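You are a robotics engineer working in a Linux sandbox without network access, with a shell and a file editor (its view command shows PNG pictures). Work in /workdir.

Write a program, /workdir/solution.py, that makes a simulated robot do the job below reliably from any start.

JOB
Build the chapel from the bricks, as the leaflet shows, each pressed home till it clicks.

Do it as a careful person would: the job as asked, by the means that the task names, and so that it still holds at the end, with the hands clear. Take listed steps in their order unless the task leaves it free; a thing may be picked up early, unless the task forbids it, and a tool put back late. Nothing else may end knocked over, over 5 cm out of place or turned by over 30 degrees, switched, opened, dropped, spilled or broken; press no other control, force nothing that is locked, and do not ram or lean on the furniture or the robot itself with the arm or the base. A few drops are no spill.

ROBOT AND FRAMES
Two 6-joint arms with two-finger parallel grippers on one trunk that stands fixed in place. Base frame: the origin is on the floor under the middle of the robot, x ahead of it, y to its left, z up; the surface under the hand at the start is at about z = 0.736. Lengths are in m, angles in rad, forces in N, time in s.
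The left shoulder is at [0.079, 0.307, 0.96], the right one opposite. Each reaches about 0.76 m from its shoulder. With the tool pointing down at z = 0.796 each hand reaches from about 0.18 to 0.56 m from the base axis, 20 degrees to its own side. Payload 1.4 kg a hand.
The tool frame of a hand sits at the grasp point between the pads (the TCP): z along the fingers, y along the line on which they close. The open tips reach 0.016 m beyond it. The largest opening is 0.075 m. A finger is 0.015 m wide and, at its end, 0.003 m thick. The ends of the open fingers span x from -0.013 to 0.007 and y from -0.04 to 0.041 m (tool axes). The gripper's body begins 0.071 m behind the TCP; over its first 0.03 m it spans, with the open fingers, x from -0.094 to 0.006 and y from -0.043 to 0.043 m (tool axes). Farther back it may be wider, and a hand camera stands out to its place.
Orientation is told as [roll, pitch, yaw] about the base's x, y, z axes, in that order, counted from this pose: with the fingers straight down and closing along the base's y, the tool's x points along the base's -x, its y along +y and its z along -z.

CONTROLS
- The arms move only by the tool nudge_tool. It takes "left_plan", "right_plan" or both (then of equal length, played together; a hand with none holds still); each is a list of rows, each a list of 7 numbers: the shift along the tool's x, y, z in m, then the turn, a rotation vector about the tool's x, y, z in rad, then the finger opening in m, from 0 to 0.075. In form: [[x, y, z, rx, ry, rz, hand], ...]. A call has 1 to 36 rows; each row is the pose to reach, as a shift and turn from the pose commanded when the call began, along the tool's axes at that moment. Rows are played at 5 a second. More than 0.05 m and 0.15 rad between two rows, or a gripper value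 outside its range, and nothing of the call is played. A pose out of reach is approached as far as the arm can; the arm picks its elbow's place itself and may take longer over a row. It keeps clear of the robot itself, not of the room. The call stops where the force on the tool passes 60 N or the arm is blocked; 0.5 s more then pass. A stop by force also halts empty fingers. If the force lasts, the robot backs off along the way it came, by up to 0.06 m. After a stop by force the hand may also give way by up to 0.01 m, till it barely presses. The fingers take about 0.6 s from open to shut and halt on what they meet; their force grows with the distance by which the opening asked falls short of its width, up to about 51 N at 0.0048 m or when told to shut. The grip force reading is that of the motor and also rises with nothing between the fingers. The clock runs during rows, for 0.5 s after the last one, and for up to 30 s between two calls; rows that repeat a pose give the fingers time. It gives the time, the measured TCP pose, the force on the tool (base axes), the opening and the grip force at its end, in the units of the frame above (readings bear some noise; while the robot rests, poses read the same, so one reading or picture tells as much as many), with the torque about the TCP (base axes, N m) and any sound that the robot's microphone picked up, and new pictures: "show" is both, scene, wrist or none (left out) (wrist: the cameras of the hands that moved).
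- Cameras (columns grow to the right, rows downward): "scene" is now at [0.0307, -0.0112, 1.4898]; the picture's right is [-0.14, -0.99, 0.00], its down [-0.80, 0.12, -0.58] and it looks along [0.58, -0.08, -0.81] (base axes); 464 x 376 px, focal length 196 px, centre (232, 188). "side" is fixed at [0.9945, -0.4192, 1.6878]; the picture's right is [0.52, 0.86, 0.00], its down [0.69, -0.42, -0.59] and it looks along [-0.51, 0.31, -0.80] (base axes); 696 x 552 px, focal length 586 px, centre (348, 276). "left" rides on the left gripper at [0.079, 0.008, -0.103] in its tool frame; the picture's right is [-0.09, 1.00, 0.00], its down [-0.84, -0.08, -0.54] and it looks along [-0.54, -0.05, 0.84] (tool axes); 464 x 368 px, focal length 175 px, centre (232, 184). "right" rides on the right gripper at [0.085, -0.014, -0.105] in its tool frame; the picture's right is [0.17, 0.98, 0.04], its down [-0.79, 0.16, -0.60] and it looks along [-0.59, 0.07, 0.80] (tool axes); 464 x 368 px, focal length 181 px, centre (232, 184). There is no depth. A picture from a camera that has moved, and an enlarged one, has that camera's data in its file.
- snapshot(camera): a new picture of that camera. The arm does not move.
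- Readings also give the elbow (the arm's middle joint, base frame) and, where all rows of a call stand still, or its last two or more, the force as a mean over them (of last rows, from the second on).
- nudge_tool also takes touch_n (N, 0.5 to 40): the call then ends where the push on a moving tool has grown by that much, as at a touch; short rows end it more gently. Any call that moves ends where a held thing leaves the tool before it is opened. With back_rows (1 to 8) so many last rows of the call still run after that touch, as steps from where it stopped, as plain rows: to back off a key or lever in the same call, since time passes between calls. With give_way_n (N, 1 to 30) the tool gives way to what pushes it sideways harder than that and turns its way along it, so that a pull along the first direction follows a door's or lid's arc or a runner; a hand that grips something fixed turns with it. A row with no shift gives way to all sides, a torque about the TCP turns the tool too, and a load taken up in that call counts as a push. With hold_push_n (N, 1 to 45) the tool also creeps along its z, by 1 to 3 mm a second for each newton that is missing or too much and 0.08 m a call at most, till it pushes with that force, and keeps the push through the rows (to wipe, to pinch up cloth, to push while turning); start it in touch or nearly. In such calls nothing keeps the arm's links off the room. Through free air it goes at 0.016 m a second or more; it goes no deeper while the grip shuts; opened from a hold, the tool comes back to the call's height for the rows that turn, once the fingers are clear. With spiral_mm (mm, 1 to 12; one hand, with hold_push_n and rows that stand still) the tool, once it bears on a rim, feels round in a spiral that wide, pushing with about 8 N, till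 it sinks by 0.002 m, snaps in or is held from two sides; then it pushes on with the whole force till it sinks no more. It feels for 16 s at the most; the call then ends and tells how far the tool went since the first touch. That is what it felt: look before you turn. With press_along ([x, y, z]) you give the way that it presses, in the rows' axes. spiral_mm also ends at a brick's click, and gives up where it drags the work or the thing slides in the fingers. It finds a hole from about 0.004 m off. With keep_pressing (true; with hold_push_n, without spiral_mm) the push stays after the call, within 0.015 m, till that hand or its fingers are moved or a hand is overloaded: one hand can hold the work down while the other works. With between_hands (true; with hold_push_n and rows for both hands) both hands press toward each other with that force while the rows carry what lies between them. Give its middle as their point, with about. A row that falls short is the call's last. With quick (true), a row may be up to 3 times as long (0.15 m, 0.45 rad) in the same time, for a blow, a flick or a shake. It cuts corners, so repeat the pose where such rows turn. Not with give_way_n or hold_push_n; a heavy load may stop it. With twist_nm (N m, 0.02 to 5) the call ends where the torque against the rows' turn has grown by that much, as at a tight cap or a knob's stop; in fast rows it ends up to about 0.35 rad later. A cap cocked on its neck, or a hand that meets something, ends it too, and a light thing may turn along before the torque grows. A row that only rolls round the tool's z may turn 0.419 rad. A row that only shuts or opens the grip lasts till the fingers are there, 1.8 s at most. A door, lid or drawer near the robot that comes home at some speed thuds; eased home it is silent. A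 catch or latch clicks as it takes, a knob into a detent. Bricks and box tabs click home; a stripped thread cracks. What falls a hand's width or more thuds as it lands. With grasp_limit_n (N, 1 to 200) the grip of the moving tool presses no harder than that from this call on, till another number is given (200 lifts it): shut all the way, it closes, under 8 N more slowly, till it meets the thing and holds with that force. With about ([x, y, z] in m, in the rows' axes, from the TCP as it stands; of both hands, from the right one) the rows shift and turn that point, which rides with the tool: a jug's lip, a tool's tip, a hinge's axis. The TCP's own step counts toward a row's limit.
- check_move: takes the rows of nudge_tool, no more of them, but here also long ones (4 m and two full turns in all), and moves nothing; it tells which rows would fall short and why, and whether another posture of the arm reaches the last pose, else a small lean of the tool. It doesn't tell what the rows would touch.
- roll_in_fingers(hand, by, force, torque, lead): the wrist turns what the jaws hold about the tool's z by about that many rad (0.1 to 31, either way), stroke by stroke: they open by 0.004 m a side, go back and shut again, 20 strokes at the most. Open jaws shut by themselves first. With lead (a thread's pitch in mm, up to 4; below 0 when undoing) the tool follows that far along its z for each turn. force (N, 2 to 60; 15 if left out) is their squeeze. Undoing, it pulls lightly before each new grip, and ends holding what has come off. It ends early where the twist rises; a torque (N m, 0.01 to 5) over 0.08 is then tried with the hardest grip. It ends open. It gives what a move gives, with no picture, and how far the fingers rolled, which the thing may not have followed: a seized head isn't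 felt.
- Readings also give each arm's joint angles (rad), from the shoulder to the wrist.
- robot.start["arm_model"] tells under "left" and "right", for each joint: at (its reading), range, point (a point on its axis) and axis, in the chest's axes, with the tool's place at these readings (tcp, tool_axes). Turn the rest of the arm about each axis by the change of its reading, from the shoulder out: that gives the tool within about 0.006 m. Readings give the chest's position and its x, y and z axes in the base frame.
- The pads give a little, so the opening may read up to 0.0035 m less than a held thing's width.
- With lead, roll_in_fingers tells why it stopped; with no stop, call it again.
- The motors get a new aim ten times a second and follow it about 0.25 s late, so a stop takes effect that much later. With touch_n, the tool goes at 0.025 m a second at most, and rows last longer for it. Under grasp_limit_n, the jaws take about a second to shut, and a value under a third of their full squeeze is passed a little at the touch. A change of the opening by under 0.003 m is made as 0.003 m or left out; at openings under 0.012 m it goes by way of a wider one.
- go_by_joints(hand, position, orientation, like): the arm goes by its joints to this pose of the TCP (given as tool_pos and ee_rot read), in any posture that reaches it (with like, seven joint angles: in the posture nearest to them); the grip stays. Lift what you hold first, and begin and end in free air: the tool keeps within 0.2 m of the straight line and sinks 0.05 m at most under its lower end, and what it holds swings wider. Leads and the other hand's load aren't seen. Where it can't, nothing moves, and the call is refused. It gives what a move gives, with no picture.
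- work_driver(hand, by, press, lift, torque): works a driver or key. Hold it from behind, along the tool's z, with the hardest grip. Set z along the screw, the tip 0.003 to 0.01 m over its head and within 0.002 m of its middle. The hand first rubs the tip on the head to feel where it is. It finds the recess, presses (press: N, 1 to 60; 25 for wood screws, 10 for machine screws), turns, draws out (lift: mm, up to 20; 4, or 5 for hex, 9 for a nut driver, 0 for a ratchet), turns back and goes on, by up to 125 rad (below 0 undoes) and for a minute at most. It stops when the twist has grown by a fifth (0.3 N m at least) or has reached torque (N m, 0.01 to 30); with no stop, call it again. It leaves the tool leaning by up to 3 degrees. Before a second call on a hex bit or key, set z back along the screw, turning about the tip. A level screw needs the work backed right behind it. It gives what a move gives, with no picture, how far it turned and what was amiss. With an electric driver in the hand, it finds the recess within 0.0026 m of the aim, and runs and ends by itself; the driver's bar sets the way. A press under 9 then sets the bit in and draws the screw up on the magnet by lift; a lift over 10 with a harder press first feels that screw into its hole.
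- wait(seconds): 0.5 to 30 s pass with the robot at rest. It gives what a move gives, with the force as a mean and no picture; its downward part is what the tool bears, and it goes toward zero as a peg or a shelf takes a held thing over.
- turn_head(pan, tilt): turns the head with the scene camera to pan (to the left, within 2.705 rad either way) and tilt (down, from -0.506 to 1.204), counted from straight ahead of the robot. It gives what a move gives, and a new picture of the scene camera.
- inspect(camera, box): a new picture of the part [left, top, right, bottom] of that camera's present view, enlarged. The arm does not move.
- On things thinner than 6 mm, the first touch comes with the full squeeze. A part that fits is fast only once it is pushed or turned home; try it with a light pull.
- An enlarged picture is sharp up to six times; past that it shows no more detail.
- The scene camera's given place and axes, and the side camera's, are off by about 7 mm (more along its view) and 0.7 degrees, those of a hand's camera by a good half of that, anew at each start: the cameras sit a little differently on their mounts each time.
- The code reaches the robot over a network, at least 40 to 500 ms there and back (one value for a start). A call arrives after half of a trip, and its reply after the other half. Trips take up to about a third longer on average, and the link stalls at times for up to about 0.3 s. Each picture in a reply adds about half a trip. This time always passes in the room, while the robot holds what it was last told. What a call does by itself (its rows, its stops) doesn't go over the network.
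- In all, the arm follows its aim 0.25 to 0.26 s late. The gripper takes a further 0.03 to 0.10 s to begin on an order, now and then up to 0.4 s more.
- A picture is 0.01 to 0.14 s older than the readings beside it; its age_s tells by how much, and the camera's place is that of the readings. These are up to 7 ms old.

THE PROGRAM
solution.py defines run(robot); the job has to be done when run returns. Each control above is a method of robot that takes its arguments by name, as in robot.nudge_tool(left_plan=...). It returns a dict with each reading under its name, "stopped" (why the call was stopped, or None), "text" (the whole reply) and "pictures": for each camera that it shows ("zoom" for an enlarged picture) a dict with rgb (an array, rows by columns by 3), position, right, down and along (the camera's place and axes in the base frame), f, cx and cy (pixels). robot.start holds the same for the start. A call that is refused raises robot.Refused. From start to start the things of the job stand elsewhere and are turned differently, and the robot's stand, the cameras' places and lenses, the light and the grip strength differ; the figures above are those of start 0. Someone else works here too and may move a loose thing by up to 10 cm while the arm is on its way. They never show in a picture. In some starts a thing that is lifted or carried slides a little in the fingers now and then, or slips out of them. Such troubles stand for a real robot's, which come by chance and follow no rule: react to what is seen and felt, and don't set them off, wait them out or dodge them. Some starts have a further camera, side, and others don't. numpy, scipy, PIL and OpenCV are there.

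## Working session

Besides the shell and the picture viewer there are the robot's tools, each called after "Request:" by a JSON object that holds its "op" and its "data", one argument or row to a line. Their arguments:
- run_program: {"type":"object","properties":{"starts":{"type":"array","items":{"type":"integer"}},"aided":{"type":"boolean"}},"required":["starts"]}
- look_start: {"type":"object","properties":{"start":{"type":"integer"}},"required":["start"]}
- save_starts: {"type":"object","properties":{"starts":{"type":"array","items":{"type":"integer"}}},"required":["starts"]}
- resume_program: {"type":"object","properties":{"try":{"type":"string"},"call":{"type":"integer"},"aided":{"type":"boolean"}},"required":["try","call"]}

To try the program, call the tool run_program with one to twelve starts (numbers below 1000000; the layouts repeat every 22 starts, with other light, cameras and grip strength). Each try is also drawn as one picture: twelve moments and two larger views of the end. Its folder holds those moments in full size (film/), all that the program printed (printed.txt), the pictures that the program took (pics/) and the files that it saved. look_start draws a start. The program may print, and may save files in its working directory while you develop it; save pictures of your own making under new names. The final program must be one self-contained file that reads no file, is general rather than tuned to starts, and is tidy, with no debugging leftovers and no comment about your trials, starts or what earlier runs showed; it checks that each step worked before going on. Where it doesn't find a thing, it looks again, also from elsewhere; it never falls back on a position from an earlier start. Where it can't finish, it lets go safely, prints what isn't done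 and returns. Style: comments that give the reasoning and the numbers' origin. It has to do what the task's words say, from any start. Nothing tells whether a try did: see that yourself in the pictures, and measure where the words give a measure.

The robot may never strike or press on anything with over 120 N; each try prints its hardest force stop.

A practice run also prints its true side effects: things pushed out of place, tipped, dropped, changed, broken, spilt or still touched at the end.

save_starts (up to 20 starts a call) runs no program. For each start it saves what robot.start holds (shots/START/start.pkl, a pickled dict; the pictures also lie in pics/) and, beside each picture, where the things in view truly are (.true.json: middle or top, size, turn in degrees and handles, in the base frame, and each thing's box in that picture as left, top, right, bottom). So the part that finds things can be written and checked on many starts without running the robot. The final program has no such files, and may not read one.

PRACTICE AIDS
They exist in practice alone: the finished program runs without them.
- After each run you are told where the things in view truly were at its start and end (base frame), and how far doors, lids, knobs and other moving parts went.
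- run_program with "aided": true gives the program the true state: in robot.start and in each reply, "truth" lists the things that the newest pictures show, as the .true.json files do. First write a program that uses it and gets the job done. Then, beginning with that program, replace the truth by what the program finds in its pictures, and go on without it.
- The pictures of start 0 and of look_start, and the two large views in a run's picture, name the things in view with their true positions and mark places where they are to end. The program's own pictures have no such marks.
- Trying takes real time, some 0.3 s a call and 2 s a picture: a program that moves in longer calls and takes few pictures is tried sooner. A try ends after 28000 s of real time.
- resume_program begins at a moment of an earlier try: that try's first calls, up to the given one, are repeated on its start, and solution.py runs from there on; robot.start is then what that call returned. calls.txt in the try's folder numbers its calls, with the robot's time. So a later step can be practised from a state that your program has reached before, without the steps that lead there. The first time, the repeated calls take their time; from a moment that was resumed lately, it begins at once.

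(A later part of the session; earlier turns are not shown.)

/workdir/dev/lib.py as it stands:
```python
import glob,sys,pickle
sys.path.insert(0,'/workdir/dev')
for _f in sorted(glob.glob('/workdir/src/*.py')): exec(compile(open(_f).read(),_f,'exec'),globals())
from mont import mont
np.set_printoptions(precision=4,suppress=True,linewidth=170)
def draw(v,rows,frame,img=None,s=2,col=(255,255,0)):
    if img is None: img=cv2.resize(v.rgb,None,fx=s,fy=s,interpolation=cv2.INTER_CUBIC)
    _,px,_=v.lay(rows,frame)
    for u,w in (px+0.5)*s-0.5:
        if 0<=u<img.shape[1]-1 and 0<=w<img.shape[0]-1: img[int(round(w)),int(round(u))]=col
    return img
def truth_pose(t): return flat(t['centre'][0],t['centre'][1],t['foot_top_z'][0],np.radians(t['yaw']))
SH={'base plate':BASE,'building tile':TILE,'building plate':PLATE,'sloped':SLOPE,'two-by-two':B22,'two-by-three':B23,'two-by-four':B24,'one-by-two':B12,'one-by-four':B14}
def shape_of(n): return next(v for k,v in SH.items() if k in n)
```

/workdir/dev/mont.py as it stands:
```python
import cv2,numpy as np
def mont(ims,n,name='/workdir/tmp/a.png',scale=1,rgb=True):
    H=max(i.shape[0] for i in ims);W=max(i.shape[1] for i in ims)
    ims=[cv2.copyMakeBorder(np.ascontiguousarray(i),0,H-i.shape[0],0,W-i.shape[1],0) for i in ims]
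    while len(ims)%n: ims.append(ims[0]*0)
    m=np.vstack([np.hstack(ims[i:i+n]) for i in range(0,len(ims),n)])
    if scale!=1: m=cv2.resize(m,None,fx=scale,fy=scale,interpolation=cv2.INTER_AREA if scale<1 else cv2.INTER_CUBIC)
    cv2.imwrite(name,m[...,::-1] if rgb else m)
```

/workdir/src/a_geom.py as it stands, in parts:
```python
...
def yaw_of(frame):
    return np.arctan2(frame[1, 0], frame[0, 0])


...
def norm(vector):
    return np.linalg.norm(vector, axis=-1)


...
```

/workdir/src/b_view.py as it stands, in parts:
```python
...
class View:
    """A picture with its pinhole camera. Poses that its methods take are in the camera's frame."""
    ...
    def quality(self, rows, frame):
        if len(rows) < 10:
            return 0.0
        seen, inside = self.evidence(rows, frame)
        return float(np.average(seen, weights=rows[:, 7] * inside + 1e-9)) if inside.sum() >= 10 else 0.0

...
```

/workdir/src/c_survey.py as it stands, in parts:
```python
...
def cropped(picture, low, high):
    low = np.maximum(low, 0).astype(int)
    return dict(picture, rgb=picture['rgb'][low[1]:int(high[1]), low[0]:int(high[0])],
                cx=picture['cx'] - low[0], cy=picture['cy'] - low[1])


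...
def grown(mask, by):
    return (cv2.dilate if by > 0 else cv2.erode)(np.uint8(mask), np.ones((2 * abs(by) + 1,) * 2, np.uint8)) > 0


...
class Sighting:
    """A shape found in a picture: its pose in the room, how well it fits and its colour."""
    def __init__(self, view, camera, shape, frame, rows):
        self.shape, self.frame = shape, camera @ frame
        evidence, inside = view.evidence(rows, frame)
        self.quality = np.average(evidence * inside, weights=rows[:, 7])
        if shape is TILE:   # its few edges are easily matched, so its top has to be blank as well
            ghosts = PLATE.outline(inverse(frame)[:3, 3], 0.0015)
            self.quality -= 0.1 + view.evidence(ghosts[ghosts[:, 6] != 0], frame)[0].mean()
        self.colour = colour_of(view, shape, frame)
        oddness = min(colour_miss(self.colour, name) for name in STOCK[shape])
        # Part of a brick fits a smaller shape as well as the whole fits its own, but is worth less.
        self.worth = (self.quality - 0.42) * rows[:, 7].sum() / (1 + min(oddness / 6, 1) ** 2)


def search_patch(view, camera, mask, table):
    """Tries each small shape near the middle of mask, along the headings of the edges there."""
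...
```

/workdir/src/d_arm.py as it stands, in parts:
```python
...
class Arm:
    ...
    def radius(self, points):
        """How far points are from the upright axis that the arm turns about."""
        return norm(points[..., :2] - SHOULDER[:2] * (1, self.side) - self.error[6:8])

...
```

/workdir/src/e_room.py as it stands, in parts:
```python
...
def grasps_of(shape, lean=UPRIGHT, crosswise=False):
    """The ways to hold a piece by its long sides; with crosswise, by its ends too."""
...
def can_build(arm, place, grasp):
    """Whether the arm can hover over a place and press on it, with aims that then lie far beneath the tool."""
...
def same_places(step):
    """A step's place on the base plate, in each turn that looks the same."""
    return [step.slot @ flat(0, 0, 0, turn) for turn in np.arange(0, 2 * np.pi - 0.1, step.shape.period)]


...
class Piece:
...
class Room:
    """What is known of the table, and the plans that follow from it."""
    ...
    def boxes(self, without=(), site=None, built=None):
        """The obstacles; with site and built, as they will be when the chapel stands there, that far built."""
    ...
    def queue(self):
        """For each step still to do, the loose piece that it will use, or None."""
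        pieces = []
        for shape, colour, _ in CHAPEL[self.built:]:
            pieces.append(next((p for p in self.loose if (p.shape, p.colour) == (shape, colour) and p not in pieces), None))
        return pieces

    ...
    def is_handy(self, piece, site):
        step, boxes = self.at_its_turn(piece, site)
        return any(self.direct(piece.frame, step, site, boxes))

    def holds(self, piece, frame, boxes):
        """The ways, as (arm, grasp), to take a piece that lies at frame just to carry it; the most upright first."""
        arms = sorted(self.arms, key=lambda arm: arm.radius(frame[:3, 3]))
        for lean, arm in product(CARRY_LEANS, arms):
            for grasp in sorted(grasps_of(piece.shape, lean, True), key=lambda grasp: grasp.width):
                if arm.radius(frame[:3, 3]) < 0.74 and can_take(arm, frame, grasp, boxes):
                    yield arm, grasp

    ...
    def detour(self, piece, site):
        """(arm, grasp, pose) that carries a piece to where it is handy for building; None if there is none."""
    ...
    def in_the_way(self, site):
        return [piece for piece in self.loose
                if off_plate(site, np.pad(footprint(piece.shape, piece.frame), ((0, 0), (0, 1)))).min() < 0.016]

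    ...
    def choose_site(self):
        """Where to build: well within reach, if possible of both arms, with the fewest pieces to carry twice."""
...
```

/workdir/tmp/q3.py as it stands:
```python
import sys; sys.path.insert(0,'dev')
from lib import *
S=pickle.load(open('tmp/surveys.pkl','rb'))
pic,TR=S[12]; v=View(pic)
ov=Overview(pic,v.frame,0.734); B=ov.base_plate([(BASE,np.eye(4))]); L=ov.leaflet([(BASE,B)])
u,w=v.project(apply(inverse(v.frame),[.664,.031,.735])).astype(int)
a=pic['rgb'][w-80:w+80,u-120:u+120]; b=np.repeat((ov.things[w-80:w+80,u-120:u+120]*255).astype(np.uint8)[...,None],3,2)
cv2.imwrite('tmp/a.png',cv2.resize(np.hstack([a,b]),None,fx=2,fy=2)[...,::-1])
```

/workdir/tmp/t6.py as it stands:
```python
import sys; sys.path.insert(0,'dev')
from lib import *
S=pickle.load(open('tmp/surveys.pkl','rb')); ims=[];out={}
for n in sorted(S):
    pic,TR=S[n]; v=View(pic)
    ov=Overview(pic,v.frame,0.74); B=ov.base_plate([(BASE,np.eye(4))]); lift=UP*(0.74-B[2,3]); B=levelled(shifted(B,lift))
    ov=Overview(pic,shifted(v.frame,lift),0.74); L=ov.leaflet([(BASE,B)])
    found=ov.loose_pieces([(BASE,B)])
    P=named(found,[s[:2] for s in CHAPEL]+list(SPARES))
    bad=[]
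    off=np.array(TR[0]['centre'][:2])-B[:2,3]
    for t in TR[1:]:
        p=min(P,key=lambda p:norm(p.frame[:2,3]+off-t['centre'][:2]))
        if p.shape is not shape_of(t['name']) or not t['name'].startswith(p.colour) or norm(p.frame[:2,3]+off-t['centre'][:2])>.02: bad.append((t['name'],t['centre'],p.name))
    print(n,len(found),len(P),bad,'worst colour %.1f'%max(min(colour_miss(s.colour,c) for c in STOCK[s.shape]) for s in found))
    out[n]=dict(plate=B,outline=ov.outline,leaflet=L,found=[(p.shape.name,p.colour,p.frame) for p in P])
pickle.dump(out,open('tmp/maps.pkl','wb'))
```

View /workdir/tmp/a.png

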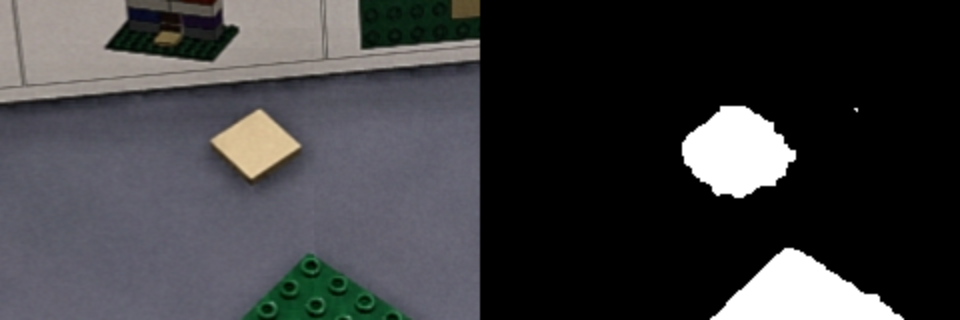

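```bash
cd /workdir; cat >> tmp/q3.py <<'E'
low=np.array([u-100,w-100]); view=View(cropped(pic,low,low+200)); patch=ov.things[w-100:w+100,u-100:u+100].copy(); patch[135:]=0; patch[:60]=0
import lib
old=lib.Sighting.__init__
def init(s,view,camera,shape,frame,rows):
    old(s,view,camera,shape,frame,rows); print(shape.name,s.quality,view.quality(rows,frame),s.worth,s.colour,s.frame[:3,3],np.degrees(yaw_of(s.frame)))
    if shape is TILE: cv2.imwrite('tmp/a.png',draw(view,rows,frame,s=4)[...,::-1])
lib.Sighting.__init__=init
search_patch(view,v.frame,grown(patch,2),B[2,3])
E
python3 tmp/q3.py
```

```text
2x2 tile 0.6200961289189039 0.9266699283886544 26.709586631358334 [ 0.507   0.1073 -0.3441] [0.6708 0.0247 0.7344] 40.68550711458941
2x2 plate 0.5719975798030982 0.5719975798030982 30.686024377079136 [ 0.507   0.1073 -0.3441] [0.6707 0.0247 0.7346] 40.601249575663985
2x3 sloped brick 0.5579948265741331 0.5579948265609362 28.3156654500364 [-0.2267  0.0102 -0.0323] [0.6781 0.0313 0.734 ] 41.159125676872065
2x3 sloped brick 0.5411679640861439 0.541167964061146 26.218747871074726 [-0.1129  0.0256 -0.0986] [0.665  0.0246 0.7336] -149.13688330510888
2x2 brick 0.507205649299514 0.5072056492995138 24.273461468952938 [-0.0881  0.0392 -0.1256] [0.6607 0.0243 0.7336] 40.21973766139019
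```

```bash
cd /workdir; sed -i 's/self.quality -= 0.1 + view.evidence/self.quality -= view.evidence/' src/c_survey.py; python3 tmp/t6.py | awk '{printf "%s:%s/%s%s ", $1,$2,$3,$4}'; cat > tmp/p1.py <<'E'
import sys,time; sys.path.insert(0,'dev')
from lib import *
M=pickle.load(open('tmp/maps.pkl','rb')); SHP={s.name:s for s in SMALL_SHAPES}
class R: start=pickle.load(open('shots/0/start.pkl','rb'))
def room_of(n):
    m=M[n]; room=Room([Arm(R,k) for k in SIDES]); room.table=0.74; room.outline=m['outline']; room.leaflet=m['leaflet']
    room.plate=Piece(BASE,'green',m['plate']); room.loose=[Piece(SHP[s],c,f) for s,c,f in m['found']]
    return room
if __name__=='__main__':
  for n in map(int,sys.argv[1:]):
    room=room_of(n); t=time.time(); site=room.choose_site(); t1=time.time()-t
    if site is None: print(n,'NO SITE',t1); continue
    serves=[a.name[0] for a in room.arms if all(any(can_build(a,site@sl,g) for sl in same_places(st) for g in grasps_of(st.shape)) for st in CHAPEL)]
    msg=[]; t=time.time(); way=room.in_the_way(site) if norm(site[:3,3]-room.plate.frame[:3,3])>1e-6 or abs(yaw_of(site)-yaw_of(room.plate.frame))>1e-6 else []
    for p in way:
        d=room.detour(p,site)
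        if d: p.frame=d[2]
        else: msg.append(('cannot clear',p.name))
    mv=norm(site[:3,3]-room.plate.frame[:3,3]); room.plate.frame=site; nd=0; leans=[]
    for p in room.queue():
        if not room.is_handy(p,site):
            d=room.detour(p,site)
            if d: p.frame=d[2]; nd+=1; leans.append(round(np.degrees(d[1].lean)))
            else: msg.append((p.name,[round(a.radius(p.frame[:3,3]),3) for a in room.arms],p.frame[:2,3].round(2).tolist(),len(list(islice(room.holds(p,p.frame,room.boxes([p])),5)))))
    print(n,'site',site[:2,3].round(2),round(np.degrees(yaw_of(site))),serves,'move %.2f'%mv,'clear',len(way),'detours',leans,msg,'t %.0f %.0f'%(t1,time.time()-t),flush=True)
E
(python3 tmp/p1.py $(seq 0 10) > tmp/o1 2>&1 & python3 tmp/p1.py $(seq 11 21) > tmp/o2 2>&1; wait); echo; cat tmp/o1 tmp/o2
```

```text
0:20/20[] 1:20/20[] 2:20/20[] 3:20/20[] 4:20/20[] 5:20/20[] 6:20/20[] 7:20/20[] 8:20/20[] 9:20/20[] 10:20/20[] 11:20/20[] 12:20/20[] 13:20/20[] 14:20/20[] 15:20/20[] 16:20/20[] 17:20/20[] 18:20/20[] 19:20/20[] 20:20/20[] 21:20/20[] 
0 site [ 0.3  -0.08] -90 ['l', 'r'] move 0.27 clear 1 detours [40, 15, 25, 40] [] t 0 0
1 site [0.39 0.  ] -135 ['r'] move 0.13 clear 1 detours [15, 33, 33, 40, 33] [('red 2x3 sloped brick', [np.float64(0.655), np.float64(0.841)], [0.71, 0.23], 0)] t 0 0
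2 site [0.37 0.02] -135 ['r'] move 0.04 clear 0 detours [25, 33, 33] [] t 0 0
3 site [0.33 0.04] -135 ['l'] move 0.27 clear 0 detours [40, 45, 25, 25, 25, 25, 25, 45] [] t 0 0
4 site [0.32 0.04] -45 [] move 0.14 clear 0 detours [40, 33, 25, 15, 40, 45, 45, 25, 0, 45] [] t 0 0
5 site [ 0.37 -0.02] -45 ['l'] move 0.10 clear 1 detours [40, 25, 40] [('yellow 1x2 brick', [np.float64(0.659), np.float64(0.961)], [0.71, 0.41], 0), ('yellow 1x4 brick', [np.float64(0.707), np.float64(0.703)], [0.7, -0.01], 0)] t 0 0
6 site [ 0.35 -0.02] -45 ['l', 'r'] move 0.05 clear 0 detours [25, 25, 25, 25, 33, -12, 0] [] t 0 0
7 site [ 0.3  -0.04] -90 ['l', 'r'] move 0.24 clear 1 detours [33, 25, 15, 25, 45, 15, 25] [] t 0 0
8 site [0.3  0.08] -105 ['l', 'r'] move 0.32 clear 1 detours [50, 33, 15, 15, 50, 25] [('grey 2x3 brick', [np.float64(0.737), np.float64(0.913)], [0.79, 0.24], 0), ('red 2x3 sloped brick', [np.float64(0.649), np.float64(0.639)], [0.63, -0.01], 0)] t 0 0
9 site [ 0.3  -0.08] -90 ['l', 'r'] move 0.05 clear 0 detours [0, 25] [('red 2x3 sloped brick', [np.float64(0.673), np.float64(0.675)], [0.66, 0.0], 0)] t 0 0
10 site [ 0.37 -0.02] -45 ['l'] move 0.08 clear 1 detours [25, 15, 40, 33, 15, 25] [] t 0 0
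11 site [ 0.33 -0.06] -135 [] move 0.29 clear 1 detours [25, 15, 40, 45, 25] [('brown 2x2 brick', [np.float64(0.719), np.float64(0.866)], [0.77, 0.19], 0), ('purple 2x3 brick', [np.float64(0.726), np.float64(0.937)], [0.79, 0.29], 0), ('red 2x3 sloped brick', [np.float64(0.978), np.float64(0.648)], [0.69, -0.45], 0)] t 1 0
12 site [0.3  0.06] -105 ['l', 'r'] move 0.22 clear 0 detours [50, 15, 25, 33, 25] [('red 2x3 sloped brick', [np.float64(0.651), np.float64(0.895)], [0.71, 0.31], 0)] t 0 0
13 site [ 0.32 -0.02] -45 ['r'] move 0.29 clear 1 detours [15, 25, 33, 15, 33] [('grey 2x3 brick', [np.float64(0.872), np.float64(0.646)], [0.71, -0.29], 0), ('white 2x4 brick', [np.float64(0.588), np.float64(0.832)], [0.65, 0.29], 3)] t 0 0
14 site [ 0.3  -0.08] -90 ['l', 'r'] move 0.06 clear 1 detours [40, 33, 45] [] t 0 0
15 site [0.39 0.  ] -45 ['l'] move 0.09 clear 1 detours [33, 40, 25, 40, 25] [] t 0 0
16 site [ 0.33 -0.06] -135 [] move 0.02 clear 0 detours [25, 33, 40, 40, 15, 33, 25, 33] [('brown 2x2 brick', [np.float64(0.751), np.float64(0.992)], [0.81, 0.35], 0), ('white 2x4 brick', [np.float64(0.662), np.float64(0.7)], [0.67, 0.04], 0)] t 0 0
17 site [ 0.37 -0.02] -45 ['l'] move 0.11 clear 0 detours [25, 33, 40, 15, 40, 25, 33, 45] [('light blue 2x2 brick', [np.float64(0.704), np.float64(0.72)], [0.71, 0.02], 0)] t 0 0
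18 site [0.36 0.  ] -135 ['r'] move 0.25 clear 0 detours [40, 15, 0, 25, 40, 40] [] t 0 0
19 site [0.31 0.  ] -120 ['l', 'r'] move 0.27 clear 0 detours [25, 33, 45, 15, 25] [] t 0 0
20 site [ 0.33 -0.06] -135 [] move 0.13 clear 1 detours [25, 25, 25, 45, 25, 15, 40, 25] [] t 0 0
21 site [ 0.37 -0.02] -45 ['l'] move 0.10 clear 2 detours [15, 33, -12, 40, 15, 25] [] t 0 0
```

```bash
cd /workdir; cat > tmp/q4.py <<'E'
import pickle,glob,collections
c=collections.Counter()
for f in glob.glob('runs/*/log.pkl'):
    try: L=pickle.load(open(f,'rb'))
    except Exception as e: continue
    for n,k,r in L:
        if r.get('heard'): c['heard '+repr(r['heard'])[:200]]+=1
        if r.get('stopped'): c['stopped '+repr(r['stopped'])[:200]]+=1
        keys=list(r.keys()) if n=='nudge_tool' else None
        if keys: K=keys
for k,v in c.most_common(30): print(v,k)
print(K)
E
python3 tmp/q4.py; du -sh runs; df -h /workdir | tail -1; nproc; free -g | head -2
```

```text
1.3G	runs
/dev/vda        252G  2.9G   79G   4% /
2
               total        used        free      shared  buff/cache   available
Mem:               3           0           3           0           0           3Traceback (most recent call last):
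  File "/workdir/tmp/q4.py", line 6, in <module>
    for n,k,r in L:
        ^^^^^
ValueError: too many values to unpack (expected 3)
```

```bash
cd /workdir; sed -i 's/    for n,k,r in L:/    for n,k,r in [x[:3] for x in L if len(x)==3]:/' tmp/q4.py; python3 tmp/q4.py
```

```text
2 heard 'click'
['stopped', 'text', 't', 'left_tool_pos', 'left_ee_rot', 'left_wrist_force', 'left_torque', 'left_width', 'left_finger_force', 'left_joint angles', 'left_elbow', 'right_tool_pos', 'right_ee_rot', 'right_wrist_force', 'right_torque', 'right_width', 'right_finger_force', 'right_joint angles', 'right_elbow', "right joints allow a turn about the tool's z of", 'chest position', 'chest axes', 'head pan, tilt', 'pictures']
```

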